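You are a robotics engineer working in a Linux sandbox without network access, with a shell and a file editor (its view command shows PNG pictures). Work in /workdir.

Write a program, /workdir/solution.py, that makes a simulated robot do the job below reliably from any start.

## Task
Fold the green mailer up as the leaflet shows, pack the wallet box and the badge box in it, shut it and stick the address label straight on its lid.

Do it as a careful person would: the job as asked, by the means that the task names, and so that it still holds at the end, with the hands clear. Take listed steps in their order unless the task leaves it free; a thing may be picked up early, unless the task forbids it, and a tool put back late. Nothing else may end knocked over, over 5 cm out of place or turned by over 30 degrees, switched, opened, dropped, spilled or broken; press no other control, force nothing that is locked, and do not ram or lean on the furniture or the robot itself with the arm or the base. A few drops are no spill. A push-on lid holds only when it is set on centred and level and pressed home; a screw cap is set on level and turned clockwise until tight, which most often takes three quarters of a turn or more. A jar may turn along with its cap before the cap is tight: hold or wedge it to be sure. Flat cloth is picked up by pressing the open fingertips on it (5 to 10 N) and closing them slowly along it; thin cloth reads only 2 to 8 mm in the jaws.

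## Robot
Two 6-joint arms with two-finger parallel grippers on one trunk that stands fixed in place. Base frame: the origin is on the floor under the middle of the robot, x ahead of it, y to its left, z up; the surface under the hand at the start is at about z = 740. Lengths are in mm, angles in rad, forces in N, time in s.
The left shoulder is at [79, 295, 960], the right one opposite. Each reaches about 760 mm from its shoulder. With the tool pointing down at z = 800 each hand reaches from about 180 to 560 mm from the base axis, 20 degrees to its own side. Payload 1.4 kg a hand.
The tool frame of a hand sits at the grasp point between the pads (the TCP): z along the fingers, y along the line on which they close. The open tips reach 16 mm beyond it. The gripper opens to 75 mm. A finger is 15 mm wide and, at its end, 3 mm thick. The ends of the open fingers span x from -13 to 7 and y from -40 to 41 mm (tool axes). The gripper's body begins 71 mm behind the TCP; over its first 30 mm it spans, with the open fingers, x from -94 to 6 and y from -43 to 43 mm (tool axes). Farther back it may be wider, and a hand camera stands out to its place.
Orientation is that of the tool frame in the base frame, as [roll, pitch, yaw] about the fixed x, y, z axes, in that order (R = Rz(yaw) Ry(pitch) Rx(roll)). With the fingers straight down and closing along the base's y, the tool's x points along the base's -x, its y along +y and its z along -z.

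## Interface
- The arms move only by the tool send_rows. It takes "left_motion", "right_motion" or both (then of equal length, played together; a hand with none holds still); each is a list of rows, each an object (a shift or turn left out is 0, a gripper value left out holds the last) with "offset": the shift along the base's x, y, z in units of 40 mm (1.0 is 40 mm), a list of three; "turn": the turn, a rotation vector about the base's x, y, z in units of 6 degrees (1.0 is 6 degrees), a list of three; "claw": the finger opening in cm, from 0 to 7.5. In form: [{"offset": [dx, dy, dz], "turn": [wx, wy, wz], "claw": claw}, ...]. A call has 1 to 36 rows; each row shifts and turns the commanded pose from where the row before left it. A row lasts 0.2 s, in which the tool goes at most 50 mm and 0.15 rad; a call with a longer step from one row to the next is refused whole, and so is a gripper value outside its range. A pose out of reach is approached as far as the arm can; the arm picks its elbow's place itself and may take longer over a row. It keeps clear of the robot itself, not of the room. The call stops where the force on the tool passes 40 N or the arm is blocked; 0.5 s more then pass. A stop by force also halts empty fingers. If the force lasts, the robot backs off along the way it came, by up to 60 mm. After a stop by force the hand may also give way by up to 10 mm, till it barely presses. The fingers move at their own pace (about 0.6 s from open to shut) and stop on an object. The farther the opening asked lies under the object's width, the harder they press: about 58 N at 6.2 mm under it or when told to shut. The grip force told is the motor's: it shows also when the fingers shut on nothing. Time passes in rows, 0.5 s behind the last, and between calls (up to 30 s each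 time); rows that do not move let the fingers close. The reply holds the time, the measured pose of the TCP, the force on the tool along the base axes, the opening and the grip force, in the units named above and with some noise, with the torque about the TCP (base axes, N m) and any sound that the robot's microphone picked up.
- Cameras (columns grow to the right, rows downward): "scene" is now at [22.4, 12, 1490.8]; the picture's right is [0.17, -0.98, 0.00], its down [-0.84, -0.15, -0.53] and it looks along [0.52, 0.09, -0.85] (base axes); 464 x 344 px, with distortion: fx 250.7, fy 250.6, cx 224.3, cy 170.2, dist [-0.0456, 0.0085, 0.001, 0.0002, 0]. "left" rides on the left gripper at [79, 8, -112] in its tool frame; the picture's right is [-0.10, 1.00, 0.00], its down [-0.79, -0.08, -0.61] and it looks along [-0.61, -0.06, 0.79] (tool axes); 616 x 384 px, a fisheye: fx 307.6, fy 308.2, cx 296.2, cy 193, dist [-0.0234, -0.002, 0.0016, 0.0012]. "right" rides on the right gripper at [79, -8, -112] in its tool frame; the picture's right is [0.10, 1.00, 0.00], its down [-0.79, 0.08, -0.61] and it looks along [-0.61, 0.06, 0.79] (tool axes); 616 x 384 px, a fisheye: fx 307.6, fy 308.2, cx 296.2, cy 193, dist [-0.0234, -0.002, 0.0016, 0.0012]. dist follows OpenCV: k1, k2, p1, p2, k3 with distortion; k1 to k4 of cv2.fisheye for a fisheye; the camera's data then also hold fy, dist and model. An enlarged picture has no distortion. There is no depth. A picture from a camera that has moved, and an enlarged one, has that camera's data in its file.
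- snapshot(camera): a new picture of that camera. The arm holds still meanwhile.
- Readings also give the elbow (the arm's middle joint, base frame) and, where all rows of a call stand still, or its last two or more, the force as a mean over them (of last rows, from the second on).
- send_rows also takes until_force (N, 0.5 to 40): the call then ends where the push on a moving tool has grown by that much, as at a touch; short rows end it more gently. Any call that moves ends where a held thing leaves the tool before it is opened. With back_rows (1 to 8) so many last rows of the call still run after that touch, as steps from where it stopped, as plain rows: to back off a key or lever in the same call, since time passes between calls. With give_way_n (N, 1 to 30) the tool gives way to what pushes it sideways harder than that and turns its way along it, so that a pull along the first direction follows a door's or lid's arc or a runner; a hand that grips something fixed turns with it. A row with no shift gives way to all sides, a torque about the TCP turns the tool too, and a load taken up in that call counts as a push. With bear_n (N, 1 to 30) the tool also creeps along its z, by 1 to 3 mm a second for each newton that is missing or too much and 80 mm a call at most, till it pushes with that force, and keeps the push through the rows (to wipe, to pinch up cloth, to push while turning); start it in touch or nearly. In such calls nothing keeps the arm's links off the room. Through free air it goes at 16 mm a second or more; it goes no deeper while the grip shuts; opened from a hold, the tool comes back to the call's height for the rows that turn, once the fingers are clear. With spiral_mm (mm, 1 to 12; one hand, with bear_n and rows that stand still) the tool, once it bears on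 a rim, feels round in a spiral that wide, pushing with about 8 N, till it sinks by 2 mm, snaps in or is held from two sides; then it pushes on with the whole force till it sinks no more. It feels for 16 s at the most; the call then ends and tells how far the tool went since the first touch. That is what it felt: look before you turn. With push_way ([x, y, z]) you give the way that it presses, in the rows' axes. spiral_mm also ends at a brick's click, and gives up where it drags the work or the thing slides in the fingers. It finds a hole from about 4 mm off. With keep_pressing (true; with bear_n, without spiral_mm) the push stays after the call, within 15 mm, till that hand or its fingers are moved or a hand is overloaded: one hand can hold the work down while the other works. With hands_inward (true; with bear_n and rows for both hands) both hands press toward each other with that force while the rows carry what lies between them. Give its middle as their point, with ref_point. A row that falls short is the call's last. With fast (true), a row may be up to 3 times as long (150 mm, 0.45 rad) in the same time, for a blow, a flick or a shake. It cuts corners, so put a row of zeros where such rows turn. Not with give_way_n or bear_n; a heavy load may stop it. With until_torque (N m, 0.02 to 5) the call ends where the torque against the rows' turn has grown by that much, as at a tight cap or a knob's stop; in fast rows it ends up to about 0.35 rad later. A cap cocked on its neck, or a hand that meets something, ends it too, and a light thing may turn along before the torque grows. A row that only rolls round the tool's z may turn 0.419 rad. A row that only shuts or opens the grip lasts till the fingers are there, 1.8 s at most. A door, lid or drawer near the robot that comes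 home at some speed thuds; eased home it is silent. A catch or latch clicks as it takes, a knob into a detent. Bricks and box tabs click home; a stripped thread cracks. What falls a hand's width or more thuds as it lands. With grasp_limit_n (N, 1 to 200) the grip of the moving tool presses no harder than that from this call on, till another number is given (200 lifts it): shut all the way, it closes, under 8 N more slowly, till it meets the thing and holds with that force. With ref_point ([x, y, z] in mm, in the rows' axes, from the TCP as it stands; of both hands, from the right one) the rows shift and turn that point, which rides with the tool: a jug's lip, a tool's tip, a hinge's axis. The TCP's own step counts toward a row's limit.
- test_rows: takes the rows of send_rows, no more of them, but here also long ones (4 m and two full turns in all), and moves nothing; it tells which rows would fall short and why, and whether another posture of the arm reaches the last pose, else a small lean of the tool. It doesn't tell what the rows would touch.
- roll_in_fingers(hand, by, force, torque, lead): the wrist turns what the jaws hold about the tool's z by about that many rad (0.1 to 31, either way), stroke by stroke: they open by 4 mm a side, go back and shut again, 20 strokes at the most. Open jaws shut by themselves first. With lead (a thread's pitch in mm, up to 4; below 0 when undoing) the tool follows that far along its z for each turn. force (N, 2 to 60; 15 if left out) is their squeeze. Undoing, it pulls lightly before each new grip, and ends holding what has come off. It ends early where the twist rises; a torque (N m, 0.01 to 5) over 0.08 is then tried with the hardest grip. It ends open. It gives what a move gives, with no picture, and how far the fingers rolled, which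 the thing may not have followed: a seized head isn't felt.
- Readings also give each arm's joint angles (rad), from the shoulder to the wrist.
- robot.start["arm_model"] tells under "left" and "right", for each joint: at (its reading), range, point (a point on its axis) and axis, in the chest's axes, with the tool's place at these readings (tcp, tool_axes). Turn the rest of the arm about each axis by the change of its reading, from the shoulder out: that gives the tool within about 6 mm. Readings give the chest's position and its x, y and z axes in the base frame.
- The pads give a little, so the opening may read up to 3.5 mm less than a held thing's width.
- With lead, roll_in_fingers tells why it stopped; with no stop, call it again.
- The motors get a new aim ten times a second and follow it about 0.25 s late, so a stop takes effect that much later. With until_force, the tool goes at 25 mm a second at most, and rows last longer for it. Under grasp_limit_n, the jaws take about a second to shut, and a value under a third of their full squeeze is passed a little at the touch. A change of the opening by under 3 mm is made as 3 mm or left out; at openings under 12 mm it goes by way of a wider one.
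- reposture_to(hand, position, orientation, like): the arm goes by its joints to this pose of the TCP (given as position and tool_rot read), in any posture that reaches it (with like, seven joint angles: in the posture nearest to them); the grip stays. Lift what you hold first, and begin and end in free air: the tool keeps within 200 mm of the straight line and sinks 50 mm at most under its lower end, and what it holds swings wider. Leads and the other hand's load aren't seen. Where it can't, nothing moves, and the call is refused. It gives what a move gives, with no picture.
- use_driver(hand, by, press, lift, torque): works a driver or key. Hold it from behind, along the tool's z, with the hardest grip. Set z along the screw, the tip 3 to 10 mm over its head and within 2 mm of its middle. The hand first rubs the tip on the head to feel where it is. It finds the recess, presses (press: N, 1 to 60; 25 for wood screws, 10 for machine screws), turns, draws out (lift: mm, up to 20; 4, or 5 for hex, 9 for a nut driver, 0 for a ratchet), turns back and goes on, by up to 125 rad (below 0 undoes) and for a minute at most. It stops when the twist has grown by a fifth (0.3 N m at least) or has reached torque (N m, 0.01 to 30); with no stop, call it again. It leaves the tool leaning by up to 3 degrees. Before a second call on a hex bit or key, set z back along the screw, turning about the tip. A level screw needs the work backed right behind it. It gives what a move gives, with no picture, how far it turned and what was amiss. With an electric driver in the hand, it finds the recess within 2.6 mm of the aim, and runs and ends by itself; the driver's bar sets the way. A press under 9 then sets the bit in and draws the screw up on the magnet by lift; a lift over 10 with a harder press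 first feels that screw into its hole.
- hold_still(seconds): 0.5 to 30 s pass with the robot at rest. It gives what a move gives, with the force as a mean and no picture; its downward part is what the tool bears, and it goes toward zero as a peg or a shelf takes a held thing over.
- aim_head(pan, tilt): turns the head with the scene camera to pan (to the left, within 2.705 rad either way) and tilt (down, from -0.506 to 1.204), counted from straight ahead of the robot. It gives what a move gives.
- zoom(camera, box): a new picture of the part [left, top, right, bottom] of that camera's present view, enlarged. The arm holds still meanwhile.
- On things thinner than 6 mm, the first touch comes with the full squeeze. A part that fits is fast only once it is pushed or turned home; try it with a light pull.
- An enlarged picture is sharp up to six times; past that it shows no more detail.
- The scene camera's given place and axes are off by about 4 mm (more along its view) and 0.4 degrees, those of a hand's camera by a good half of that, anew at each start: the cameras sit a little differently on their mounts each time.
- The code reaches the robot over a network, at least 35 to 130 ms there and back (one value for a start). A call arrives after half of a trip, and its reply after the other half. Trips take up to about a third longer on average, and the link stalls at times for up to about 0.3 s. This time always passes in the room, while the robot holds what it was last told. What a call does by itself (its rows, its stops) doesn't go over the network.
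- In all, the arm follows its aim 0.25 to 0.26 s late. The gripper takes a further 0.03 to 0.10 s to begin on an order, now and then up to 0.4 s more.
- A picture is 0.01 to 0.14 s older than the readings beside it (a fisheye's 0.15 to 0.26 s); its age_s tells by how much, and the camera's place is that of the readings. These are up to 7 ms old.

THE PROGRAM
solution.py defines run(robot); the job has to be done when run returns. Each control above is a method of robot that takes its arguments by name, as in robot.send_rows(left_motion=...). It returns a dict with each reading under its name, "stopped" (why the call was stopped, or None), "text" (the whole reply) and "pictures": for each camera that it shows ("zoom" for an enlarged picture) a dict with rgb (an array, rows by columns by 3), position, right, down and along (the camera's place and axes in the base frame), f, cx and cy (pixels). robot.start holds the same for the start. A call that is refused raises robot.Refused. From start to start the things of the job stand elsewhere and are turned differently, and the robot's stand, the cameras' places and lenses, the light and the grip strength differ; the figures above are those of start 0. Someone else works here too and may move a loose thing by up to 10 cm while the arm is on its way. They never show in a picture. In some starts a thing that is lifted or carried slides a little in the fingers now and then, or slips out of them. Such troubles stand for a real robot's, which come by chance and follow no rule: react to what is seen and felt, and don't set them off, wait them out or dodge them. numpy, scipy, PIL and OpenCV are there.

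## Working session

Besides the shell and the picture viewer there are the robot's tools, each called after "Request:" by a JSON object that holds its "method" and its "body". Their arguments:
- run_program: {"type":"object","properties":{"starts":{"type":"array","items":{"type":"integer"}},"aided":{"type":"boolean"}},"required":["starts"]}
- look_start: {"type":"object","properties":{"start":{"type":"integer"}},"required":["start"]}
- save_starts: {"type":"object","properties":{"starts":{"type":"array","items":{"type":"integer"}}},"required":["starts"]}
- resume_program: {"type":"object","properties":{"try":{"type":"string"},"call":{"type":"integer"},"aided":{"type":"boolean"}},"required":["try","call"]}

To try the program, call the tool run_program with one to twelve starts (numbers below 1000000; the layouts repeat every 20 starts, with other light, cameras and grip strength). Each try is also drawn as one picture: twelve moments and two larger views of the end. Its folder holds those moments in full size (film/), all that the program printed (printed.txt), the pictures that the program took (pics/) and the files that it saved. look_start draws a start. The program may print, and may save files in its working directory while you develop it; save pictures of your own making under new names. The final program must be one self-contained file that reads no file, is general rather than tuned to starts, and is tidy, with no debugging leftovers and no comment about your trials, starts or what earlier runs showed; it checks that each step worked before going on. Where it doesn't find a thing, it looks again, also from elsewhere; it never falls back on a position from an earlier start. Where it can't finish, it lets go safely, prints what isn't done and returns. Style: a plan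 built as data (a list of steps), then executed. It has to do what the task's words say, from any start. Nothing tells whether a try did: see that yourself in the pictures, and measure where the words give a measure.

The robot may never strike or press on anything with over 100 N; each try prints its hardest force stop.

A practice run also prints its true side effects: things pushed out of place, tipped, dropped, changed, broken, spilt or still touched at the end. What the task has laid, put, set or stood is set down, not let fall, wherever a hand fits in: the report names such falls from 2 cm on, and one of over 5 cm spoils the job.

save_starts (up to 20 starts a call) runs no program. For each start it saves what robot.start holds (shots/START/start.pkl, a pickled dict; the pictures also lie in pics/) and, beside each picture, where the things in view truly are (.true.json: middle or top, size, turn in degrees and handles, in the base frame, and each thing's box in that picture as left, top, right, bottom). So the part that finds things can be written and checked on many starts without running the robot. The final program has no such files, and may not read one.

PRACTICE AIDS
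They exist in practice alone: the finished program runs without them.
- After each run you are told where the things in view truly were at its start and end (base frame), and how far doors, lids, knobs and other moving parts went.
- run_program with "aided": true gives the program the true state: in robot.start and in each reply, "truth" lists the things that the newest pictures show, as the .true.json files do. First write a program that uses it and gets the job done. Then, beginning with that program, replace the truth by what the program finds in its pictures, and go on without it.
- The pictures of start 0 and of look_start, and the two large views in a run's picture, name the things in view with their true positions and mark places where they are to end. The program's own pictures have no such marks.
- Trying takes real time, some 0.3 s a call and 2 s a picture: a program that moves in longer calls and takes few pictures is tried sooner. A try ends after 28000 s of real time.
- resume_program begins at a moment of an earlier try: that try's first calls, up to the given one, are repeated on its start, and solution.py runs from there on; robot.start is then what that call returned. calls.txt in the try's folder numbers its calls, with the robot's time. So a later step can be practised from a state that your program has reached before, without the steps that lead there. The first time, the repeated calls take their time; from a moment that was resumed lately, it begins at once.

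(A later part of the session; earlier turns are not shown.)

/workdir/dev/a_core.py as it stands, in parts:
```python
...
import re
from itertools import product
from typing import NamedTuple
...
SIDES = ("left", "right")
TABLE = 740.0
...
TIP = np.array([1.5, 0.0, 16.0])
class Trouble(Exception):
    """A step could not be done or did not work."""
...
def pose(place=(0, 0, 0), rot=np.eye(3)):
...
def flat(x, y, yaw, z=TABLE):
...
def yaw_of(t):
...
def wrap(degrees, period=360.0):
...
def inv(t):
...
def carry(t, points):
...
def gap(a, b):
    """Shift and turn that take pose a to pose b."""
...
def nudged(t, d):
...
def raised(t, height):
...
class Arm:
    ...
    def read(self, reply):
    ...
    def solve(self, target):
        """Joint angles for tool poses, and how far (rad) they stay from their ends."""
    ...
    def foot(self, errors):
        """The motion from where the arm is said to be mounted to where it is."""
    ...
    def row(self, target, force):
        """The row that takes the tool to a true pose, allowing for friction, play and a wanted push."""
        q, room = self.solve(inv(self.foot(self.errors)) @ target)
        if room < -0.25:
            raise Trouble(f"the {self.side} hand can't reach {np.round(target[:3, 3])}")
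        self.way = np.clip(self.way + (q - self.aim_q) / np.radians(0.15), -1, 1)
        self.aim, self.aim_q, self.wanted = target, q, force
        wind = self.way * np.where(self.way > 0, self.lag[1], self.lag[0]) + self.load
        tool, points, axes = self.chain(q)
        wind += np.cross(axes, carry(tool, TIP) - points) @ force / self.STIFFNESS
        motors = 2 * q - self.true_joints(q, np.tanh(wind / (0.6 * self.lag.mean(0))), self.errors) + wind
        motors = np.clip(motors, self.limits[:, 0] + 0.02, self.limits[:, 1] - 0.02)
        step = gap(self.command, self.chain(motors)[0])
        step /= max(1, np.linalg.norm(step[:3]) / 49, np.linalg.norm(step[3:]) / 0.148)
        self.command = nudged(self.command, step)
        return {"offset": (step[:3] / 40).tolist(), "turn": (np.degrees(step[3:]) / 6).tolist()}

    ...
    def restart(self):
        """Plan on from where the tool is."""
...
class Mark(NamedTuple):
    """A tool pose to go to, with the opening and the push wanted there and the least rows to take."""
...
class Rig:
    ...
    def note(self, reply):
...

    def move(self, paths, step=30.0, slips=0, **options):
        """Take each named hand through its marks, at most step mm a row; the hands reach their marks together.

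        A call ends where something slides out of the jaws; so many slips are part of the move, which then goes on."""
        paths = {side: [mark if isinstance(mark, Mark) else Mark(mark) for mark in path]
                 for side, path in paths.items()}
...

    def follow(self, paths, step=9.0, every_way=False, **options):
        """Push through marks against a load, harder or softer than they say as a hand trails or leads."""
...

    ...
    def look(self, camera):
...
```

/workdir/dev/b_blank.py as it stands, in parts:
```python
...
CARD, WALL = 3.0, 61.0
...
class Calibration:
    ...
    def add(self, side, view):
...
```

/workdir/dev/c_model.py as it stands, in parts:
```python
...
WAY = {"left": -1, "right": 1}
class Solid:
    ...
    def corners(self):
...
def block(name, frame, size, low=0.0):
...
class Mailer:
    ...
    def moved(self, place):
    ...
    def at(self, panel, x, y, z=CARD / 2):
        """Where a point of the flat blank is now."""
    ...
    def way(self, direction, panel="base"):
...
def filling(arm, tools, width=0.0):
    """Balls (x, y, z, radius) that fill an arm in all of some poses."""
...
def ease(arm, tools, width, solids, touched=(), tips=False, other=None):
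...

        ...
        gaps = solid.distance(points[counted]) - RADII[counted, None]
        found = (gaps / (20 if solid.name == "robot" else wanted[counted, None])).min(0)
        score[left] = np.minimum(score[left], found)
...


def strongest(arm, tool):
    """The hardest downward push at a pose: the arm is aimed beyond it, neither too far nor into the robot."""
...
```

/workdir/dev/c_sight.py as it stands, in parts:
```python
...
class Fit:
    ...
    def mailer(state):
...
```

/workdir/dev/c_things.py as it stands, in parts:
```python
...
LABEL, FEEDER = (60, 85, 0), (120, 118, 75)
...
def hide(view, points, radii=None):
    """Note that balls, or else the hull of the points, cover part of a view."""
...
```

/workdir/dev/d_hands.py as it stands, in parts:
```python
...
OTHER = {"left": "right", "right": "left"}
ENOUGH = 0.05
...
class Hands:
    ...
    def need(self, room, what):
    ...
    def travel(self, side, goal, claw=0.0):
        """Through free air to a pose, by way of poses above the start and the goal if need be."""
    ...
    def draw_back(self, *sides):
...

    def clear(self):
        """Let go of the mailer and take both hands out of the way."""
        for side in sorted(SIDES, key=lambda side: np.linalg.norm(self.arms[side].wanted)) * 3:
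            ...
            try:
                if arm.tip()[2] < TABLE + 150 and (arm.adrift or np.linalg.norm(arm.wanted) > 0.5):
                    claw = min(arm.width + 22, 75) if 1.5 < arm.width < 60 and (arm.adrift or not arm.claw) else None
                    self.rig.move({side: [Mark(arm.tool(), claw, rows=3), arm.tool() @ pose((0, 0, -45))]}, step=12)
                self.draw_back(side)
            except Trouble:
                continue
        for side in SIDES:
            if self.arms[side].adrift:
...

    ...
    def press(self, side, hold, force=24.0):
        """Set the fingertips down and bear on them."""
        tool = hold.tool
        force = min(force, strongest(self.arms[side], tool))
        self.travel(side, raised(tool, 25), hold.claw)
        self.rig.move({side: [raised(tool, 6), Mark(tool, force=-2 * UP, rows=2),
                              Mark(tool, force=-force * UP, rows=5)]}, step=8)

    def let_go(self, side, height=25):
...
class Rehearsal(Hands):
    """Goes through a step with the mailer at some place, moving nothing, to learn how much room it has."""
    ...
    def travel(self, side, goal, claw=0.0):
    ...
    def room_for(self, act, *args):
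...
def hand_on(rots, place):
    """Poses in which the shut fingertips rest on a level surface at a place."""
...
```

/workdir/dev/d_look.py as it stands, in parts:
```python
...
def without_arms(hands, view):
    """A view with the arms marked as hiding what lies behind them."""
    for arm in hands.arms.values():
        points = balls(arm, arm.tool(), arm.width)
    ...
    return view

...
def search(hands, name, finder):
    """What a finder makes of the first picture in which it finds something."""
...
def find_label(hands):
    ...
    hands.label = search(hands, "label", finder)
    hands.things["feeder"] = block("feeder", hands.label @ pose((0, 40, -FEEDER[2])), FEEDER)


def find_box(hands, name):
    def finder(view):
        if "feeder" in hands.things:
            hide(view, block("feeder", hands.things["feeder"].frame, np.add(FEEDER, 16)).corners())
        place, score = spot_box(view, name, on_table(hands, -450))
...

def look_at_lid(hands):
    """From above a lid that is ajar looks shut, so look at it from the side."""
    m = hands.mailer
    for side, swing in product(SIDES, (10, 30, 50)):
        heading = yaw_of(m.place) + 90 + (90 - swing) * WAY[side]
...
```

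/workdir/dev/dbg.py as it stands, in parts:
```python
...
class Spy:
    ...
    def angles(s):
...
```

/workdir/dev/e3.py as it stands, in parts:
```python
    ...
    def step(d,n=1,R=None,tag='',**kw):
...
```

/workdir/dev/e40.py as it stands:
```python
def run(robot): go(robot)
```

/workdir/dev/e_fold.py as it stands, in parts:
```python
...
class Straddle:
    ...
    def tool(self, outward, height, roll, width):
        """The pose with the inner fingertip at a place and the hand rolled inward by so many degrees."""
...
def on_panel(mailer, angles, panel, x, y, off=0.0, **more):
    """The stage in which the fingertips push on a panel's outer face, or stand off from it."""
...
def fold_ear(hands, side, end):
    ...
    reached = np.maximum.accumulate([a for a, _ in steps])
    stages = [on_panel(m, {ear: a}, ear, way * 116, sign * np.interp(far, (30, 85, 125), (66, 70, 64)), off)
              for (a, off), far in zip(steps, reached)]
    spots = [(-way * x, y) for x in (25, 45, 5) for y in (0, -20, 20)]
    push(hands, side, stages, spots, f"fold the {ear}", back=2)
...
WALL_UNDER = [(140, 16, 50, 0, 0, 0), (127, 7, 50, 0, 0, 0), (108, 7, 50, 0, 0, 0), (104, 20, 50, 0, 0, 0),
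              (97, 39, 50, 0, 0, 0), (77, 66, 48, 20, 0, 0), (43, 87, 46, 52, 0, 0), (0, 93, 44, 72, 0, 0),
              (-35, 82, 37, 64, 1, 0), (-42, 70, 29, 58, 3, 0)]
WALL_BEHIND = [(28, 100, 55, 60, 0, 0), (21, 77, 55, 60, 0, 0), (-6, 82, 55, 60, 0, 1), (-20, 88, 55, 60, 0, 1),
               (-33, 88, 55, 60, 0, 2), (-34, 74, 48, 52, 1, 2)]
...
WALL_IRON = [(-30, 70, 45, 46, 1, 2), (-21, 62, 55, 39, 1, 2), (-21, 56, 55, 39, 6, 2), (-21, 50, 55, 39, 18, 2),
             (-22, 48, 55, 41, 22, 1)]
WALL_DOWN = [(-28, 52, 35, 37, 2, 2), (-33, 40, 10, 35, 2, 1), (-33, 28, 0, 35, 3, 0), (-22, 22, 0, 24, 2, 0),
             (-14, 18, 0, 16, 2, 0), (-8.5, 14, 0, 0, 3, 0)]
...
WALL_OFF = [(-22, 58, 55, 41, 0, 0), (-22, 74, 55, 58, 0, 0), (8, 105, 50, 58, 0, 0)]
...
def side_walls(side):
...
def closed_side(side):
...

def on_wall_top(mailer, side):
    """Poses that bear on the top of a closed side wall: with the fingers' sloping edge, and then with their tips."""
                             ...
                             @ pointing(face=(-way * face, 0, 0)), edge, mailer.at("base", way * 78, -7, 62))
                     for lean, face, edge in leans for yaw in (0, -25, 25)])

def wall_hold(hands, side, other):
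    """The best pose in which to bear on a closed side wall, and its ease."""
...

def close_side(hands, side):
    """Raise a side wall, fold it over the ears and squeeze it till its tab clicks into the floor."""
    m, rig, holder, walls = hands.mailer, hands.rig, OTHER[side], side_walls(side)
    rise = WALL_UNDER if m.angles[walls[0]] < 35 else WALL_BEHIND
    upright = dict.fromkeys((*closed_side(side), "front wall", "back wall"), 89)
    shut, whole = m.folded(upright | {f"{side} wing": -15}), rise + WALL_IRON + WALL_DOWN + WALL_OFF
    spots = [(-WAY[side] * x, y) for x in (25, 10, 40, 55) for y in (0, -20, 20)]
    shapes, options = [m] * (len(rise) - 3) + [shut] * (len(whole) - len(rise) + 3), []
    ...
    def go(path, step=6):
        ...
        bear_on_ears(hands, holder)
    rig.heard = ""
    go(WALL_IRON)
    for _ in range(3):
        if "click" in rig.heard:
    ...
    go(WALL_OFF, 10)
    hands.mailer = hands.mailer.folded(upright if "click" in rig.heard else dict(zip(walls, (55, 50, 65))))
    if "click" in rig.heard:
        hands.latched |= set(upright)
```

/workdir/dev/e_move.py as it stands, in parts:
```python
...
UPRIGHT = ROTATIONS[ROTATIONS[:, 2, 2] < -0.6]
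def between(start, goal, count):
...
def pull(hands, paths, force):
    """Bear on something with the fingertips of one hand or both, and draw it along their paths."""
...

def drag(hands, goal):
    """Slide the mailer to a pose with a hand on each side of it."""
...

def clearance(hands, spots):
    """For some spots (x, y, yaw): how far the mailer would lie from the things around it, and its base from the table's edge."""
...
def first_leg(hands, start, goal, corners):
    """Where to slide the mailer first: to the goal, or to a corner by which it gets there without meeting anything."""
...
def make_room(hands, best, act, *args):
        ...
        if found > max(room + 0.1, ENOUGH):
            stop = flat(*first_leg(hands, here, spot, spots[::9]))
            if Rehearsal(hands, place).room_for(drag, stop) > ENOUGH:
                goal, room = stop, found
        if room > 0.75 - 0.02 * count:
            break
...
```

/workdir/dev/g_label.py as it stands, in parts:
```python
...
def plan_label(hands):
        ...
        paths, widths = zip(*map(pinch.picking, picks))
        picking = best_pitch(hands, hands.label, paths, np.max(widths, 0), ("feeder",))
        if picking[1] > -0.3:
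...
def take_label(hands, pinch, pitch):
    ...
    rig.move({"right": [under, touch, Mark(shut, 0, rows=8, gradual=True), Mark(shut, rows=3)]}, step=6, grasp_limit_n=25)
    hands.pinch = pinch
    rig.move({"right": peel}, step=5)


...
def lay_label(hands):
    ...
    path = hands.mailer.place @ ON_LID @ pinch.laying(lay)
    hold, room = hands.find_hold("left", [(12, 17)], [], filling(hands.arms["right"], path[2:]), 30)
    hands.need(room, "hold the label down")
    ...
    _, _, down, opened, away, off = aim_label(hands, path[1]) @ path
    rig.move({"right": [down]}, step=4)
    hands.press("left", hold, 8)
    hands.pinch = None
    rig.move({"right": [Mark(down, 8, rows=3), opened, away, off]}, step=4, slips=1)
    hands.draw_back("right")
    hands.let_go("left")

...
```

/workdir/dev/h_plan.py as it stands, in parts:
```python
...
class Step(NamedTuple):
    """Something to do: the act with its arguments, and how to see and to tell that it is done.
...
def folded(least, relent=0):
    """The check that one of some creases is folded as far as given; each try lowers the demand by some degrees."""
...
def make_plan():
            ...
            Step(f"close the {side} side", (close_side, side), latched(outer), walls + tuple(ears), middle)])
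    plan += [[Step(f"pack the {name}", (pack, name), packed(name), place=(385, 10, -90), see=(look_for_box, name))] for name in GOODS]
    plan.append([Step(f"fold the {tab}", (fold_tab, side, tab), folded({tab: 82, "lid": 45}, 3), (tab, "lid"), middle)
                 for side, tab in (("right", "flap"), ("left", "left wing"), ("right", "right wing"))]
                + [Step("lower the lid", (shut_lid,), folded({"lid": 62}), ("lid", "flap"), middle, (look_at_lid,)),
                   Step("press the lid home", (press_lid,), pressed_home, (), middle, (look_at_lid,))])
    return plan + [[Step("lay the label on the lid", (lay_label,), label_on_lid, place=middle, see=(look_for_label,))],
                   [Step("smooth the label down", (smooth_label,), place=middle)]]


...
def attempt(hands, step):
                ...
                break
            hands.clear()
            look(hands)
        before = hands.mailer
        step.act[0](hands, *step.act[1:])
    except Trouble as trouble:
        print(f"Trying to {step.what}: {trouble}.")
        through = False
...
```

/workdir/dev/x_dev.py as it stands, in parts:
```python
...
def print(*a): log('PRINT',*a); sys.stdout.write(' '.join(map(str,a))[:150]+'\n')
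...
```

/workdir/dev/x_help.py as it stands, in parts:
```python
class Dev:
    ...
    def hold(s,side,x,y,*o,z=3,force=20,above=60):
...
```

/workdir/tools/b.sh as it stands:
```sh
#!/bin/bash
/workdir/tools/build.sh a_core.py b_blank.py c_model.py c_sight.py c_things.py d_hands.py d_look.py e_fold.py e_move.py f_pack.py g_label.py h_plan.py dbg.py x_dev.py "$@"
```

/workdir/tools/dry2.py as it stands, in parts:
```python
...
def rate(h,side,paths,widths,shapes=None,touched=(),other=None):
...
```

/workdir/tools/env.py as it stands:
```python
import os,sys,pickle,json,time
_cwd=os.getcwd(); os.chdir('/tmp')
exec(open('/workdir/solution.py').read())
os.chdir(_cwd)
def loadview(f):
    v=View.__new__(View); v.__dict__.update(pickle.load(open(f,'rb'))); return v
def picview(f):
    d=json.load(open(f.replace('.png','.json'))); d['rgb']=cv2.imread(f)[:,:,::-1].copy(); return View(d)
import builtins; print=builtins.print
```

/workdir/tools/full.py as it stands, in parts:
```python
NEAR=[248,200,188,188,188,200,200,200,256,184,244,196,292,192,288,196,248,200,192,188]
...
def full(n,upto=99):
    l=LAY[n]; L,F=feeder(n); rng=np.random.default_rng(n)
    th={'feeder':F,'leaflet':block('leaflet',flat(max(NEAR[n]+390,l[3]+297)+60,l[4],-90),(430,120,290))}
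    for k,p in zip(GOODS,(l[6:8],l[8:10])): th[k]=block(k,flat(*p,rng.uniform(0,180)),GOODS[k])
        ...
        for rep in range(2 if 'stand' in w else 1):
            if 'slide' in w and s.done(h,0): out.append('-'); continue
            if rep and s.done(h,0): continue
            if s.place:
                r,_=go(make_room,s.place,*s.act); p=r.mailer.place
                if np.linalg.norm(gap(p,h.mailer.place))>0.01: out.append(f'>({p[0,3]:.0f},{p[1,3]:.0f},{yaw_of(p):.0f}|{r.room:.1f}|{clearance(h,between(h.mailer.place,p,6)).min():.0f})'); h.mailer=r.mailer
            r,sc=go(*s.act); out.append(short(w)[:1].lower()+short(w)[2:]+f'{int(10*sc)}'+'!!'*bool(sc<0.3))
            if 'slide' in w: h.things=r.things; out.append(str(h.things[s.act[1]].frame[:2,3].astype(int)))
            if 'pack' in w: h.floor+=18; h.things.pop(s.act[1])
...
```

```bash
cd /workdir && cp -r dev /workdir/dev_bak_ctx13 && python - <<'EOF'
import re
def sub(path, old, new, n=1):
    s=open(path).read(); assert s.count(old)>=1, (path, old[:60]); assert n!=1 or s.count(old)==1,(path,'multi',old[:60]); open(path,'w').write(s.replace(old,new))
A='dev/a_core.py'
sub(A,'''        q, room = self.solve(inv(self.foot(self.errors)) @ target)
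        if room < -0.25:
            raise Trouble(f"the {self.side} hand can't reach {np.round(target[:3, 3])}")
''','''        q = self.solve(inv(self.foot(self.errors)) @ target)[0]
''')
s=open(A).read()
i=s.index('    def move(self, paths'); j=s.index('    def follow(self')
s=s[:i]+'''    def rows_for(self, paths, step):
        """The rows for some paths; and for each row, the mark it heads for and what the arms are told by then."""
        rows, states, heading_for = {side: [] for side in paths}, {side: [] for side in paths}, []
        for index, marks in enumerate(zip(*paths.values())):
            legs = [(self.arms[side], mark) for side, mark in zip(paths, marks)]
            shifts = [gap(arm.aim @ pose(TIP), mark.tool @ pose(TIP)) for arm, mark in legs]
            count = max(max(np.linalg.norm(d[:3]) / step, np.linalg.norm(d[3:]) / min(0.11, step / 150), mark.rows)
                        for d, (_, mark) in zip(shifts, legs))
            shares = np.linspace(0, 1, int(np.ceil(count)) + 1)[1:]
            heading_for += [index] * len(shares)
            for d, (arm, mark) in zip(shifts, legs):
                tip, force, claw = arm.aim @ pose(TIP), arm.wanted, arm.claw
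                for share in shares:
                    row = arm.row(nudged(tip, d * share) @ pose(-TIP), force + (mark.force - force) * share)
                    if mark.claw is not None:
                        arm.claw = claw + (mark.claw - claw) * (share if mark.gradual else 1)
                        row["claw"] = arm.claw / 10
                    rows[arm.side].append(row)
                    states[arm.side].append((arm.command, arm.aim, arm.aim_q, arm.wanted))
        return rows, heading_for, states

    def move(self, paths, step=30.0, slips=0, **options):
        """Take each named hand through its marks, at most step mm a row; the hands reach their marks together.

        A call ends where something slides out of the jaws; so many slips are part of the move, which then goes on.
        It also goes on after rows that fall short by little."""
        paths = {side: [mark if isinstance(mark, Mark) else Mark(mark) for mark in path]
                 for side, path in paths.items()}
        for side, path in paths.items():
            if self.arms[side].solve(np.array([mark.tool for mark in path]))[1].min() < -0.25:
                raise Trouble(f"the {side} hand can't reach that far")
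        rows, heading_for, states = self.rows_for(paths, step)
        sent = shortfall = 0
        while sent < len(heading_for):
            motions = {side + "_motion": rows[side][sent:sent + 36] for side in rows}
            reply = self.note(self.robot.send_rows(**motions, **options))
            if reply["stopped"]:
                holds = {side: Mark(arm.aim, force=arm.wanted, rows=4) for side, arm in self.arms.items()}
                for arm in self.arms.values():
                    arm.command, arm.adrift = arm.reading, True
                    arm.read(reply)
                    arm.restart()
                slip = re.search(r"row (\\d+).*left the tool", reply["stopped"])
                if not (slip and slips):
                    raise Trouble("a move was " + reply["stopped"])
                rest = {side: path[heading_for[sent + int(slip[1]) - 1]:] for side, path in paths.items()}
                waiting = {side: [hold] * len(next(iter(rest.values()))) for side, hold in holds.items()}
                return self.move(waiting | rest, step, slips - 1, **options)
            short = re.search(r"out of reach.*?row (\\d+).*short by ([\\d.]+) mm and ([\\d.]+) rad", reply["text"])
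            sent += int(short[1]) if short else 36
            shortfall += 2 + float(short[2]) + 100 * float(short[3]) if short else 0
            for arm in (self.arms[side] for side in paths if short):
                arm.adrift = True
                if shortfall > 30:
                    arm.command, arm.aim, arm.aim_q, arm.wanted = states[arm.side][sent - 1]
                    arm.read(reply)
            if shortfall > 30:
                raise Trouble("a move went " + short[0])

'''+s[j:]
open(A,'w').write(s)

sub('dev/c_model.py','(20 if solid.name == "robot"','(30 if solid.name == "robot"')

D='dev/d_hands.py'
sub(D,'''    def clear(self):
        """Let go of the mailer and take both hands out of the way."""''','''    def clear(self, upset=False):
        """Let go of the mailer and take both hands out of the way. After an upset, any hand may still hold it."""''')
sub(D,'''                if arm.tip()[2] < TABLE + 150 and (arm.adrift or np.linalg.norm(arm.wanted) > 0.5):
                    claw = min(arm.width + 22, 75) if 1.5 < arm.width < 60 and (arm.adrift or not arm.claw) else None
                    self.rig.move({side: [Mark(arm.tool(), claw, rows=3), arm.tool() @ pose((0, 0, -45))]}, step=12)
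                self.draw_back(side)
            except Trouble:
                continue
''','''                if arm.tip()[2] < TABLE + 190 and (upset or np.linalg.norm(arm.wanted) > 0.5):
                    keeps = not upset or arm.width > 60 or (side == "right" and self.pinch)
                    loose = Mark(arm.tool(), None if keeps else min(arm.width + 22, 75), rows=3)
                    self.rig.move({side: [loose, arm.tool() @ pose((0, 0, -45))]}, step=12)
                self.draw_back(side)
            except Trouble:
                upset = True
''')

L='dev/d_look.py'
sub(L,'''    """A view with the arms marked as hiding what lies behind them."""
''','''    """A view with the arms marked as hiding what lies behind them, and with the trunk before the table left out."""
    if hands.near is not None:
        for x, y in product((0, 60, 120), range(-600, 600, 60)):
            tile = block("tile", flat(hands.near - 32 - x, y, 0), (60, 60, 0)).corners()
            if carry(inv(view.pose), tile)[:, 2].min() > 10:
                hide(view, tile)
''')
sub(L,'''    hands.things["feeder"] = block("feeder", hands.label @ pose((0, 40, -FEEDER[2])), FEEDER)
''','''    hands.things["feeder"] = block("feeder", hands.label @ pose((0, 40, -FEEDER[2])), np.add(FEEDER, (14, 14, 0)))
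    hands.things["label"] = block("label", hands.label, np.add(LABEL, (10, 10, 4)), low=-6)
''')
sub(L,'np.add(FEEDER, 16)).corners())','np.add(FEEDER, 16)).corners())')

G='dev/g_label.py'
sub(G,'np.max(widths, 0), ("feeder",))','np.max(widths, 0), ("feeder", "label"))')
sub(G,'''    hands.pinch = pinch
    rig.move({"right": peel}, step=5)''','''    hands.pinch = pinch
    hands.things.pop("label", None)
    rig.move({"right": peel}, step=5)''')
sub(G,'filling(hands.arms["right"], path[2:]), 30)','filling(hands.arms["right"], path[2:]) + (0, 0, 0, 6), 30)')
sub(G,'''    rig.move({"right": [down]}, step=4)
    hands.press("left", hold, 8)
    hands.pinch = None
    rig.move({"right": [Mark(down, 8, rows=3), opened, away, off]}, step=4, slips=1)
    hands.draw_back("right")
''','''    hands.travel("left", raised(hold.tool, 55), hold.claw)
    rig.move({"right": [down], "left": [raised(hold.tool, 25)]}, step=4)
    hands.pinch = None
    try:
        hands.bear("left", hold.tool, 8)
    finally:
        rig.move({"right": [Mark(down, 8, rows=3), opened, away, off]}, step=4, slips=1)
    hands.draw_back("right")
''')
sub(D,'''        tool = hold.tool
        force = min(force, strongest(self.arms[side], tool))
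        self.travel(side, raised(tool, 25), hold.claw)
        self.rig.move(''','''        self.travel(side, raised(hold.tool, 25), hold.claw)
        self.bear(side, hold.tool, force)

    def bear(self, side, tool, force):
        force = min(force, strongest(self.arms[side], tool))
        self.rig.move(''')

E='dev/e_fold.py'
sub(E,'''    stages = [on_panel(m, {ear: a}, ear, way * 116, sign * np.interp(far, (30, 85, 125), (66, 70, 64)), off)
              for (a, off), far in zip(steps, reached)]
''','''    wall = f"{end} wall"
    stages = [on_panel(m, {ear: a, wall: m.angles[wall] - np.interp(a, (85, 125), (0, 6))}, ear,
                       way * 116, sign * np.interp(far, (30, 85, 125), (67, 72, 67)), off)
              for (a, off), far in zip(steps, reached)]
''')
sub(E,'def on_wall_top(mailer, side):','def on_wall_top(mailer, side, yaws=(0, -25, 25)):')
sub(E,'for lean, face, edge in leans for yaw in (0, -25, 25)])','for lean, face, edge in leans for yaw in yaws])')
EOF
grep -n "edges\|near" dev/c_things.py | head; sed -n 75,120p dev/x_dev.py
```

```text
62:def table_edges(view):
63:    """The x of the table's near edge and the y of its left one."""
66:    near = XS[top[np.abs(YS - 100) < 350][:, XS < 450].sum(0)[::-1].cumsum()[::-1].argmax()]
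67:    return near, YS[YS > 0][top[YS > 0][:, np.abs(XS - near - 200) < 180].sum(1).cumsum().argmax()]
    if h.mailer is not None: HANDS[:]=[h]; h.left_groups=len(PLAN); save(f'{R.calls:03d}',rig=h.rig,hands=h)
    log('==',R.calls,step.what,f"t{R.last.get('clock',0):.0f} cpu{time.process_time():.0f}")
    ok=_attempt(h,step)
    if step.what.startswith('find'): log('edges',h.near,h.left,'leaflet',h.things['leaflet'].frame[:2,3],round(yaw_of(h.things['leaflet'].frame))); keep(h.rig.scene,'scene')
    if 'pack' in step.what or 'label' in step.what:
        n='address label' if 'label' in step.what else step.act[1]; t=R.truth.get(n); M=R.truth.get('green mailer')
        if t and M: log('  IN',n,carry(inv(flat(*M['centre'][:2],M['yaw'])),t['centre']),wrap(t['yaw']-M['yaw'],180),t['tilt'],t['foot_top_z'])
    return ok
def print(*a): log('PRINT',*a); sys.stdout.write(' '.join(map(str,a))[:150]+'\n')
def go(robot,path=None,stop=None,fine=False):
    STOP[0]=stop; FINE[0]=fine; PLAN[:]=make_plan()
    h=resume(robot,path) if path else Hands(Rig(Spy(robot)))
    if path: del PLAN[:-h.left_groups]
    try: execute(h,PLAN); print('DONE')
    except (Trouble,robot.Refused) as t: h.clear(); print('STOPPED',t)
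    except Exception as e: log(traceback.format_exc()); print('CRASH',repr(e))
    h.left_groups=len(PLAN); save(f'{h.rig.robot.calls:03d}x',rig=h.rig,hands=h)
    if PLAN: away(h)
def store(h,name): save(name,rig=h.rig,hands=h)
def resume(robot,path):
    d=restore(robot,path); rig=d['rig']
    for s,a in rig.arms.items():
        if not hasattr(a,'wanted'):
            j=a.chain(np.zeros(6))[1]; a.shoulder=np.r_[j[0,:2],j[1,2]]; a.wanted=np.zeros(3); a.claw=a.width
    for s,a in rig.arms.items(): a.adrift=getattr(a,'adrift',False); a.posture=list(robot.start[s+'_joint angles'])
    if not hasattr(rig,'head_error'):
        P=inv(rig.scene_error)@rig.scene.pose; rig.scene.told=P; rig.scene.camera='scene'; rig.head_error=inv(P)@rig.scene.pose; rig.pan=0
    h=d.get('hands') or Hands(rig,Mailer(d['blank'])); HANDS[:]=[h]
    h.latched=getattr(h,'latched',set(n for s in SIDES if h.mailer.angles[s+' outer wall']>80 for n in (*closed_side(s),'front wall','back wall'))); h.mailer=h.mailer.folded(dict.fromkeys(h.latched,89)); h.room=AMPLE; h.pinch=getattr(h,'pinch',None); h.floor=getattr(h,'floor',CARD); h.near=getattr(h,'near',290); h.left=getattr(h,'left',594)
    h.things={n:Solid(s.name,s.frame,s.outline,s.low,s.high) for n,s in h.things.items()}; h.mailer=Mailer(h.mailer.place,h.mailer.angles)
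    return h
def true_things(h):
    t=h.rig.robot.truth
    for n in ('wallet box','badge box','label feeder'):
        if n in t: x=t[n]; h.things[n]=block(n,flat(*x['centre'][:2],x['yaw']),x['size'])
def shot(h,name,side=None,pts=None):
    m=h.mailer; pts=carry(m.place,[(-110,-70,0),(-110,70,90),(110,70,0),(110,-70,90)] if pts is None else pts)
    keep(h.rig.zoom(h.rig.scene,pts),name+'_s'); log('  shot',name,h.rig.robot.angles())
    if side: keep(h.rig.look(side),name+'_h')
def variant():
    import fcntl
    with open('/workdir/dev/variant.txt','r+') as f:
        fcntl.flock(f,fcntl.LOCK_EX); w=f.read().split(); f.seek(0); f.truncate(); f.write(' '.join(w[1:] or w))
    log('VARIANT',w[0]); return w[0]
def away(h):
    h.rig.robot.aim_head(pan=2.5,tilt=-0.4)
```

```bash
cd /workdir && grep -h "out of reach" runs/*/log.txt | grep -o "(row [0-9]*:.*)" | sed 's/[0-9.]\+/N/g' | sort | uniq -c | sort -rn | head; python - <<'EOF'
def sub(path, old, new, n=1):
    s=open(path).read(); assert s.count(old)>=1, (path, old[:60]); assert n!=1 or s.count(old)==1,(path,'multi',old[:60]); open(path,'w').write(s.replace(old,new))
E='dev/e_fold.py'
sub(E,'''def close_side(hands, side):
    """Raise a side wall, fold it over the ears and squeeze it till its tab clicks into the floor."""
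    m, rig, holder, walls = hands.mailer, hands.rig, OTHER[side], side_walls(side)
    rise = WALL_UNDER if m.angles[walls[0]] < 35 else WALL_BEHIND
    upright = dict.fromkeys((*closed_side(side), "front wall", "back wall"), 89)
    shut, whole = m.folded(upright | {f"{side} wing": -15}), rise + WALL_IRON + WALL_DOWN + WALL_OFF
''','''def squared(side):
    return dict.fromkeys((*closed_side(side), "front wall", "back wall"), 89)


def close_side(hands, side):
    """Close a side, which is done when its tab has clicked. A wall that stays upright only lacks a push on its top."""
    rig, rise = hands.rig, hands.mailer.angles[f"{side} outer wall"]
    if rise < 35:
        rig.heard = ""
    elif rise > 80 and "click" not in rig.heard:
        hold, room = wall_hold(hands, side, None)
        hands.need(room, f"press on the {side} wall")
        hands.draw_back(OTHER[side])
        hands.press(side, hold, 15)
        hands.let_go(side)
    try:
        if "click" not in rig.heard:
            roll_wall(hands, side)
    finally:
        if "click" in rig.heard:
            hands.mailer = hands.mailer.folded(squared(side))
            hands.latched |= set(squared(side))


def roll_wall(hands, side):
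    """Raise a side wall, fold it over the ears and squeeze it till its tab clicks into the floor."""
    m, rig, holder, walls = hands.mailer, hands.rig, OTHER[side], side_walls(side)
    rise = WALL_UNDER if m.angles[walls[0]] < 35 else WALL_BEHIND
    shut, whole = m.folded(squared(side) | {f"{side} wing": -15}), rise + WALL_IRON + WALL_DOWN + WALL_OFF
''')
sub(E,'''    rig.heard = ""
    go(WALL_IRON)
''','''    go(WALL_IRON)
''')
sub(E,'''    hands.mailer = hands.mailer.folded(upright if "click" in rig.heard else dict(zip(walls, (55, 50, 65))))
    if "click" in rig.heard:
        hands.latched |= set(upright)
''','''    hands.mailer = hands.mailer.folded(dict(zip(walls, (55, 50, 65))))
''')
M='dev/e_move.py'
s=open(M).read()
i=s.index('def drag('); j=s.index('def clearance(')
s=s[:i]+'''def drag_holds(hands, side, shapes):
    """The paths of poses in which a hand can bear on its side of the mailer as that slides, the best first."""
    wall, paths = hands.mailer.angles[f"{side} outer wall"], []
    if wall > 80:
        turned = np.array([wrap(yaw_of(shape.place) - yaw_of(shapes[0].place)) for shape in shapes])
        paths = [np.stack([on_wall_top(shape, side, np.array([0, -25, 25, -50, 50]) - lag * (by - turned.mean()))
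                           for shape, by in zip(shapes, turned)], 1) for lag in (0, 1)]
    for x, y in product((48,) if wall > 80 else (60,) if wall > 10 else (115, 60), (-25, 25)):
        paths.append(np.stack([hand_on(UPRIGHT, shape.at("base", WAY[side] * x, y, hands.floor)) for shape in shapes], 1))
    ranks = np.concatenate([np.linspace(0, 0.2, len(some)) + 0.1 * rank for rank, some in enumerate(paths)])
    paths = np.concatenate(paths[:2] if hands.floor > CARD else paths)
    return paths, -ranks[:len(paths)] * (1 if wall > 80 else 0.3) - paths[:, 0, 2, 2] * (wall < 80)


def drag(hands, goal):
    """Slide the mailer to a pose with a hand on each side of it."""
    shapes, paths = [hands.mailer.moved(place) for place in between(hands.mailer.place, goal, 4)], {}
    for side in SIDES:
        options, merits = drag_holds(hands, side, shapes)
        touched = closed_side(side) if hands.mailer.angles[f"{side} outer wall"] > 80 else ()
        other = filling(hands.arms["left"], paths["left"]) if paths else None
        scores = hands.rate(side, options, 0, shapes, (*touched, "base"), other)
        best = (np.minimum(scores, 1) + merits).argmax()
        hands.need(scores[best], "slide the mailer")
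        paths[side] = options[best]
    pull(hands, paths, 8)
    hands.mailer = shapes[-1]


'''+s[j:]
open(M,'w').write(s)
sub(M,'''            stop = flat(*first_leg(hands, here, spot, spots[::9]))
            if Rehearsal(hands, place).room_for(drag, stop) > ENOUGH:
                goal, room = stop, found
''','''            corner = first_leg(hands, here, spot, spots[::9])
            stops = (flat(*stop) for stop in (corner, (here + corner) / 2))
            stop = next((stop for stop in stops if Rehearsal(hands, place).room_for(drag, stop) > ENOUGH), None)
            if stop is not None:
                goal, room = stop, found
''')
H='dev/h_plan.py'
sub(H,'see=(look_for_box, name))','see=(partial(look_for_box, name=name),))')
sub(H,'''    return plan + [[Step("lay the label on the lid", (lay_label,), label_on_lid, place=middle, see=(look_for_label,))],
                   [Step("smooth the label down", (smooth_label,), place=middle)]]
''','''    lay = Step("lay the label on the lid", (lay_label,), label_on_lid, (), middle, (look_for_label, look_at_lid))
    smooth = Step("smooth the label down", (smooth_label,), None, (), middle, (look_for_label, look_at_lid))
    return plan + [[lay], [lower, press._replace(done=folded({"lid": 86})), lay, smooth]]
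''')
sub(H,'''    plan.append([Step(f"fold the {tab}", (fold_tab, side, tab), folded({tab: 82, "lid": 45}, 3), (tab, "lid"), middle)
                 for side, tab in (("right", "flap"), ("left", "left wing"), ("right", "right wing"))]
                + [Step("lower the lid", (shut_lid,), folded({"lid": 62}), ("lid", "flap"), middle, (look_at_lid,)),
                   Step("press the lid home", (press_lid,), pressed_home, (), middle, (look_at_lid,))])
''','''    lower = Step("lower the lid", (shut_lid,), folded({"lid": 62}), ("lid", "flap"), middle, (look_at_lid,))
    press = Step("press the lid home", (press_lid,), pressed_home, (), middle, (look_at_lid,))
    plan.append([Step(f"fold the {tab}", (fold_tab, side, tab), folded({tab: 82, "lid": 45}, 3), (tab, "lid"), middle)
                 for side, tab in (("right", "flap"), ("left", "left wing"), ("right", "right wing"))] + [lower, press])
''')
sub(H,'''    hands.clear()
    if before is not None:
        look(hands, before, step.creases)
    if step.see:
        step.see[0](hands, *step.see[1:])
''','''    hands.clear(upset=not through)
    if before is not None:
        look(hands, before, step.creases)
    for see in step.see:
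        see(hands)
''')
sub(H,'''        hands.clear()
        print(f"Stopped''','''        hands.clear(upset=True)
        print(f"Stopped''')
sub('dev/a_core.py','from itertools import product','from functools import partial\nfrom itertools import product')
sub('dev/d_look.py','def look_at_lid(hands):\n    """From above a lid that is ajar looks shut, so look at it from the side."""\n    m = hands.mailer\n    for side, swing in product(SIDES, (10, 30, 50)):','def look_at_lid(hands):\n    """From above a lid that is ajar looks shut, so look at it from the side."""\n    m = hands.mailer\n    for side, swing in product(SIDES, (10, 30, 50)):')
EOF
cat tools/ck.py tools/dry2.py | head -90
```

```text
     12 (row N: the arm would meet the robot's body; short by N mm and N rad)
     10 (row N: the arm would meet the other arm; short by N mm and N rad)
# offline look at a checkpoint: python3 tools/ck.py RUN_startK/NNN 'code'
import sys
_a=sys.argv[1:]; sys.argv=[0,'']
exec(open('/workdir/tools/dry2.py').read())
class _R:
    start=st; calls=0; Refused=Exception
def load(path):
    global rig
    import __main__
    d=restore(_R(),path); rig=d['rig']; return d['hands']
h=load(_a[0]); exec(_a[1])
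# rehearsals without a robot: python3 tools/dry2.py 'code'
exec(open('/workdir/tools/env.py').read())
st=pickle.load(open(f'/workdir/shots/14/start.pkl','rb'))
class R:
    start=st; calls=0
rig=Rig(R()); rig.scene=None
def H(x,y,yaw=-90,ang={},things={}):
    h=Hands(rig,Mailer(flat(x,y,yaw),ang)); h.near=190; h.left=600; h.things=dict(things)
    for s,a in rig.arms.items(): a.aim=h.home(s); a.width=0; a.wanted=np.zeros(3)
    return h
def why(side,tool,width,solids,touched=(),other=None):
    a=rig.arms[side]; q,room=a.solve(tool); p=balls(a,tool,width); out=[(room/0.2,'J%d'%(np.minimum(q-a.limits[:,0],a.limits[:,1]-q).argmin()+1))]
    for so in [TOP,*ROBOT,*solids]:
        c=WANTED>1.5; c[:FINGERS]&=so.name not in touched; c[-2:]&=so.name!='robot'
        g=np.where(c,(so.distance(p)-RADII)/(20 if so.name=='robot' else WANTED+1e-9),9); out.append((g.min(),f'{so.name}#{g.argmin()-FINGERS}'))
    if other is not None: out.append((((cdist(other[:,:3],p[COARSE])-other[:,3:]-SHY[COARSE]).min()-8)/16,'other'))
    z=tool[:3,2]
    return f'lean{np.degrees(np.arccos(-z[2])):.0f} az{np.degrees(np.arctan2(-z[0],z[1])):.0f} '+' '.join(f'{n}:{v:.2f}' for v,n in sorted(out)[:2])
RATE=[False]; VERB=[False]
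_rate=Hands.rate
def rate(h,side,paths,widths,shapes=None,touched=(),other=None):
    sc=_rate(h,side,paths,widths,shapes,touched,other)
    if RATE[0]:
        b=sc.argmax(); print('  rate',side,b,round(sc[b],2))
        for i,w in enumerate(np.broadcast_to(widths,paths.shape[1])): print('    ',why(side,paths[b,i],w,h.solids(shapes and shapes[i]),touched,other))
    return sc
Hands.rate=rate
_nd=Hands.need
def nd(h,s,w):
    if VERB[0]: print('   need',w,round(float(s),2))
    _nd(h,s,w)
Hands.need=nd
import builtins; print=builtins.print
STEPS={s.what:s for g in make_plan() for s in g}
EARS=[f"{s} {e} ear" for s in SIDES for e in ('front','back')]
def closed_(s): return dict.fromkeys(side_walls(s)+['front wall','back wall',f'{s} front ear',f'{s} back ear'],89)
AFTER={'crease the front wall':{'front wall':23},'crease the left wing':{'left wing':21},'stand the back wall up':{'back wall':77,'left wing':10},
 'stand the front wall up':{'front wall':82,'left front ear':10},**{f'fold the {e} in':{e:77} for e in EARS},
 **{f'crease the {s} inner wall':{f'{s} inner wall':16} for s in SIDES},**{f'close the {s} side':closed_(s) for s in SIDES},
 'fold the flap':{'flap':87},'fold the left wing':{'left wing':87},'fold the right wing':{'right wing':87},'lower the lid':{'lid':73,'flap':100},'press the lid home':{'lid':90,'flap':89}}
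def state(what):
    ang={}; floor=CARD
    for w in STEPS:
        if w==what: break
        ang|=AFTER.get(w,{}); floor+=18*w.startswith('pack')
    return ang,(WALL if ang.get('lid',0)>80 else floor)
def room(what,x,y,yaw,things={},extra={},label=None):
    ang,fl=state(what); h=H(x,y,yaw,ang|extra,things); h.floor=fl; h.label=label
    return Rehearsal(h,h.mailer.place).room_for(*STEPS[what].act)
def chart(what,xs=(300,335,370,405,440),ys=(-30,15,60),yaws=(-105,-90,-75),**k):
    t=time.time(); print(what)
    for y in ys: print(f' y{y:4d} ',' | '.join(' '.join(f'{max(-9,min(9,int(10*room(what,x,y,yaw,**k)))):2d}' for x in xs) for yaw in yaws))
    print(f'   {(time.time()-t)/len(xs)/len(ys)/len(yaws):.1f}s each')
LAY=[l.split() for l in """433 -249 -88 420 78 -69 583 266 429 450
452 -255 -61 314 115 -77 412 325 558 371
243 -499 -51 255 -146 -81 357 123 496 209
512 -269 -122 290 157 -114 346 336 511 352
368 -330 -119 284 62 -70 232 290 345 283
329 -351 -79 334 62 -57 323 293 627 306
499 -291 -106 367 -3 -54 578 182 296 269
529 -138 -94 311 195 -82 584 301 470 484
551 -137 -67 450 162 -56 477 414 601 297
446 -307 -52 286 32 -118 440 195 556 253
536 -343 -79 395 98 -80 462 361 577 192
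551 -385 -122 314 54 -83 418 272 516 305
628 -310 -73 448 3 -117 444 290 615 301
316 -344 -80 303 -37 -111 372 220 234 401
511 -311 -75 406 57 -88 450 349 563 351
389 -404 -69 342 -30 -109 243 250 469 300
406 -373 -111 437 49 -114 462 264 647 156
489 -280 -124 338 -30 -52 487 214 380 363
407 -346 -126 297 59 -92 376 331 503 321
399 -271 -119 259 60 -118 283 255 442 365""".split('\n')]
LAY=np.array(LAY,float)
def feeder(n):
    L=flat(*LAY[n,:3],815); return L,block('feeder',L@pose((0,40,-75)),FEEDER)
exec(sys.argv[1])
```

```bash
cd /workdir && python - <<'EOF'
def sub(path, old, new, n=1):
    s=open(path).read(); assert s.count(old)==1, (path, old[:60], s.count(old)); open(path,'w').write(s.replace(old,new))
H='dev/h_plan.py'
sub(H,'''    lay = Step("lay the label on the lid", (lay_label,), label_on_lid, (), middle, (look_for_label, look_at_lid))
    smooth = Step("smooth the label down", (smooth_label,), None, (), middle, (look_for_label, look_at_lid))
    return plan + [[lay], [lower, press._replace(done=folded({"lid": 86})), lay, smooth]]
''','''    lay = Step("lay the label on the lid", (lay_label,), label_on_lid, ("lid",), middle, (look_for_label,))
    smooth = Step("smooth the label down", (smooth_label,), None, (), middle, (look_for_label, look_at_lid))
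    return plan + [[lower, lay, smooth, press._replace(done=folded({"lid": 86}))]]
''')
sub('tools/dry2.py',"(20 if so.name=='robot'","(30 if so.name=='robot'")
sub('tools/dry2.py',"return L,block('feeder',L@pose((0,40,-75)),FEEDER)","return L,block('feeder',L@pose((0,40,-75)),np.add(FEEDER,(14,14,0)))")
s=open('tools/full.py').read()
s=s.replace("th={'feeder':F,'leaflet':block('leaflet',flat(max(NEAR[n]+390,l[3]+297)+60,l[4],-90),(430,120,290))}","th={'feeder':F,'label':block('label',L,np.add(LABEL,(10,10,4)),low=-6),'leaflet':block('leaflet',flat(max(NEAR[n]+450,l[3]+297+60),l[4],-90),(430,120,290))}")
s=s.replace('''            if s.place:
                r,_=go(make_room,s.place,*s.act); p=r.mailer.place
                if np.linalg.norm(gap(p,h.mailer.place))>0.01: out.append(f'>({p[0,3]:.0f},{p[1,3]:.0f},{yaw_of(p):.0f}|{r.room:.1f}|{clearance(h,between(h.mailer.place,p,6)).min():.0f})'); h.mailer=r.mailer
''','''            for _ in range(4*bool(s.place)):
                r,_=go(make_room,s.place,*s.act); p=r.mailer.place
                if np.linalg.norm(gap(p,h.mailer.place))<0.01: break
                cl=clearance(h,np.array([[*t[:2,3],yaw_of(t)] for t in between(h.mailer.place,p,6)])).min()
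                out.append(f'>({p[0,3]:.0f},{p[1,3]:.0f},{yaw_of(p):.0f}|{r.room:.1f}'+f'|c{cl:.0f}'*bool(cl<5)+')'); h.mailer=r.mailer
''')
s=s.replace("out.append(short(w)[:1].lower()+short(w)[2:]+f'{int(10*sc)}'+'!!'*bool(sc<0.3))","out+=[short(w)[:1].lower()+short(w)[2:]+f'{int(10*sc)}'+'!!'*bool(sc<0.3)]*bool(sc<0.6 or (out and out[-1][0]=='>'))")
s=s.replace("if 'slide' in w: h.things=r.things; out.append(str(h.things[s.act[1]].frame[:2,3].astype(int)))","if 'slide' in w: h.things=r.things")
s=s.replace("out.append('-'); continue","continue")
open('tools/full.py','w').write(s)
EOF
tools/b.sh e40.py; nproc; grep -h "^edges" runs/099_start*/log.txt
time (seq 0 19 | xargs -P 4 -I{} sh -c 'OMP_NUM_THREADS=1 OPENBLAS_NUM_THREADS=1 python3 tools/dry2.py "exec(open(\"tools/full.py\").read()); full({})"' > /tmp/full.txt 2>&1); sort -n /tmp/full.txt | cut -c1-420
```

```text
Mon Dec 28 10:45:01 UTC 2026
2
edges 244.0 578.0 leaflet [768. 170.] -93
edges 188.0 606.0 leaflet [692. -18.] -84
edges 188.0 470.0 leaflet [640. -66.] -90
edges 188.0 606.0 leaflet [664.  78.] -90
edges 184.0 546.0 leaflet [652. -34.] -78
edges 200.0 646.0 leaflet [736. 106.] -93
edges 248.0 654.0 leaflet [776. 162.] -87
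edges 192.0 550.0 leaflet [676. -30.] -84
edges 200.0 562.0 leaflet [668. -94.] -99
edges 192.0 494.0 leaflet [ 668. -114.] -96
Still running in the background as job /tmp/bash_jobs.1000/2bb59016fe11 (pid 15138).
```

```bash
cd /workdir; sort -n /tmp/full.txt | cut -c1-520; ps aux | grep dry2 | grep -v grep | wc -l
```

```text
0 >(410,40,-60|1.5) sBWU6 >(390,55,-100|1.3) >(405,15,-110|1.2) sFWU7 sFWU5 >(410,50,-105|1.2) >(395,50,-90|1.2) fLBEI9 cLS1!! >(425,170,-60|1.1) cRS2!! >(395,100,-67|0.1) >(402,55,-79|0.9) fF6 366s
1 >(350,40,-50|1.2) cFW11 >(290,20,-80|1.0) sBWU7 >(420,35,-105|1.0) sFWU7 sFWU5 >(395,50,-70|1.1) fLBEI11 >(380,110,-95|1.1) fRBEI8 >(350,-50,-100|1.0) cLS4 >(365,10,-105|0.7) >(410,50,-90|0.7) cRIW7 >(350,170,-60|1.0) cRS4 >(368,90,-75|0.5) pWB9 400s
2 >(350,140,-60|1.2|c-23) cFW12 >(335,60,-65|1.5) sBWU6 >(380,20,-80|1.1) sBWU8 >(420,15,-100|1.0) sFWU7 sFWU5 >(395,10,-90|1.0) fLBEI9 >(365,-30,-105|1.0) fRBEI10 >(410,10,-90|1.0) cLS6 cRS5 >(350,-50,-80|0.9) fRW9 >(440,50,-75|1.0) lLOTL7 207s
3 >(320,20,-60|0.3|c-5) cFW12 >(305,-40,-70|1.4) sBWU6 >(420,15,-100|1.0) sFWU7 sFWU5 >(425,50,-75|1.1) fLBEI9 >(395,10,-90|1.2) fRBEI7 >(440,50,-75|1.1) cRIW7 >(410,10,-90|1.0) cRS5 fLW5 >(365,30,-75|0.7) fRW7 128s
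4 >(335,40,-50|1.3|c-7) cFW12 >(335,-60,-50|1.4) sBWU6 >(380,20,-80|1.4) sBWU8 >(420,15,-100|1.0) sFWU7 sFWU5 >(425,50,-75|1.1) fLBEI9 >(395,10,-90|1.2) fRBEI10 >(395,70,-75|1.2) cRIW8 cRS2!! fF5 >(365,30,-75|1.0) fRW11 164s
5 >(350,100,-70|1.0) sBWU7 >(420,15,-100|1.1) sFWU7 >(450,55,-85|1.1) sFWU5 >(395,10,-90|1.1) fRBEI8 >(440,50,-75|1.1) cRIW7 >(395,110,-75|0.9) cRS4 >(335,30,-105|0.7) fF10 fRW-3!! >(410,10,-90|1.1) lLOTL7 190s
6 cLW5 >(380,20,-80|1.3) sBWU6 >(420,15,-100|1.0) sFWU7 sFWU5 >(395,10,-90|1.0) fLBEI9 >(440,50,-75|1.1) cRIW7 >(425,-10,-90|1.5) >(425,-70,-95|1.5) cRS5 >(410,10,-90|0.6) fLW7 fRW5 94s
7 >(335,-20,-60|0.3) cFW12 sBWU5 >(420,15,-100|1.0) sFWU5 >(380,-70,-80|1.2) fLBEI13 >(365,-30,-105|1.1) fRBEI9 >(395,90,-80|1.0) cLS4 >(410,10,-90|1.4) cRS5 >(380,-50,-75|0.7) fRW8 344s
8 >(380,120,-75|1.5) >(380,40,-75|1.3) sBWU10 >(420,15,-100|1.0) sFWU7 sFWU5 >(395,10,-90|1.0) fLBEI9 >(365,-30,-105|1.0) fRBEI10 >(410,10,-90|1.0) cLS6 cRS5 >(410,-70,-80|0.9) fRW10 159s
9 >(305,-20,-65|1.2|c-12) cFW8 sBWU4 >(350,-20,-95|1.1) sBWU10 >(420,15,-100|1.2) sFWU7 sFWU5 >(425,50,-75|1.1) fLBEI10 >(365,70,-105|1.2) fRBEI10 >(410,10,-95|1.1) cLS2!! >(455,50,-95|0.7) cRIW10 >(365,170,-60|0.7) cRS4 >(375,90,-75|0.5) pWB9 >(400,20,-75|1.0) >(412,-15,-75|1.0) >(425,-50,-75|1.0) fRW6 586s
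10 >(410,60,-65|1.5) sBWU10 >(420,15,-100|1.0) sFWU5 >(395,10,-90|1.0) fLBEI9 >(440,50,-75|1.1) cRIW7 >(410,10,-90|1.0) cRS5 108s
11 >(350,20,-50|1.3) cFW11 >(335,20,-65|1.3) sBWU7 >(420,15,-100|1.0) sFWU7 sFWU5 >(425,50,-75|1.1) fLBEI10 >(395,10,-90|1.2) fRBEI9 >(440,50,-75|1.1) cRIW7 >(410,10,-90|1.0) cRS5 97s
12 >(365,80,-90|1.5) cLW8 >(395,-40,-65|0.9) sBWU10 >(420,15,-100|1.0) sFWU5 >(395,10,-90|1.0) fLBEI9 >(440,50,-75|1.1) cRIW7 >(410,10,-90|1.0) cRS5 118s
13 >(335,20,-55|1.1) cFW12 >(320,100,-70|1.1) sBWU7 >(420,15,-100|1.0) sFWU7 >(450,55,-85|1.1) sFWU5 >(365,-30,-105|1.0) fRBEI7 >(410,10,-90|1.0) cLS6 >(395,110,-75|1.4) cRS4 >(335,30,-105|0.7) fF10 fRW-3!! >(410,10,-90|1.1) lLOTL6 265s
14 >(395,100,-60|1.2) cFW7 >(380,20,-80|1.5) sBWU6 >(420,15,-100|1.0) sFWU7 sFWU5 >(395,10,-90|1.0) fLBEI9 >(440,50,-75|1.1) cRIW7 >(410,10,-90|1.0) cRS5 fRW5 96s
15 >(350,20,-80|1.5) cLW10 >(420,15,-100|1.0) sFWU7 sFWU5 >(395,10,-90|1.0) fLBEI9 >(440,50,-75|1.1) cRIW7 >(395,110,-80|1.1) cRS3 >(335,30,-105|0.7) fF10 fRW0!! >(410,10,-90|1.1) lLOTL11 141s
16 >(365,20,-80|1.5) cLW9 >(420,15,-100|1.0) sFWU7 sFWU5 >(395,10,-90|1.0) fLBEI9 >(440,50,-75|1.1) cRIW7 >(395,110,-80|1.1) cRS3 >(335,30,-100|0.7) fF15 >(365,30,-75|0.1) fRW11 112s
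17 >(350,20,-80|1.1) cLW10 >(420,15,-100|1.0) sFWU7 sFWU5 >(395,10,-90|1.0) fLBEI9 >(440,50,-75|1.1) cRIW7 >(425,-70,-100|1.0) cRS5 >(410,10,-90|0.7) fLW7 >(365,30,-75|0.7) fRW10 85s
18 >(320,-20,-60|1.4) cFW12 sBWU5 >(420,15,-100|1.0) sFWU7 sFWU5 >(425,50,-75|1.1) fLBEI10 >(395,10,-90|1.2) fRBEI10 >(440,50,-75|1.1) cRIW7 >(395,110,-80|1.1) cRS3 >(335,30,-105|0.7) fF10 fRW0!! >(410,10,-90|1.1) lLOTL8 120s
19 >(320,20,-55|1.2|c-39) cFW12 sBWU4 >(380,20,-100|1.2) sBWU10 >(420,35,-100|1.2) sFWU7 sFWU5 >(425,10,-70|1.0) fLBEI7 >(395,30,-90|1.0) fRBEI7 cLS4 >(455,150,-75|1.0) cRS0!! >(395,90,-90|0.2) fF12 >(365,30,-75|0.4) fRW10 180s
0
```

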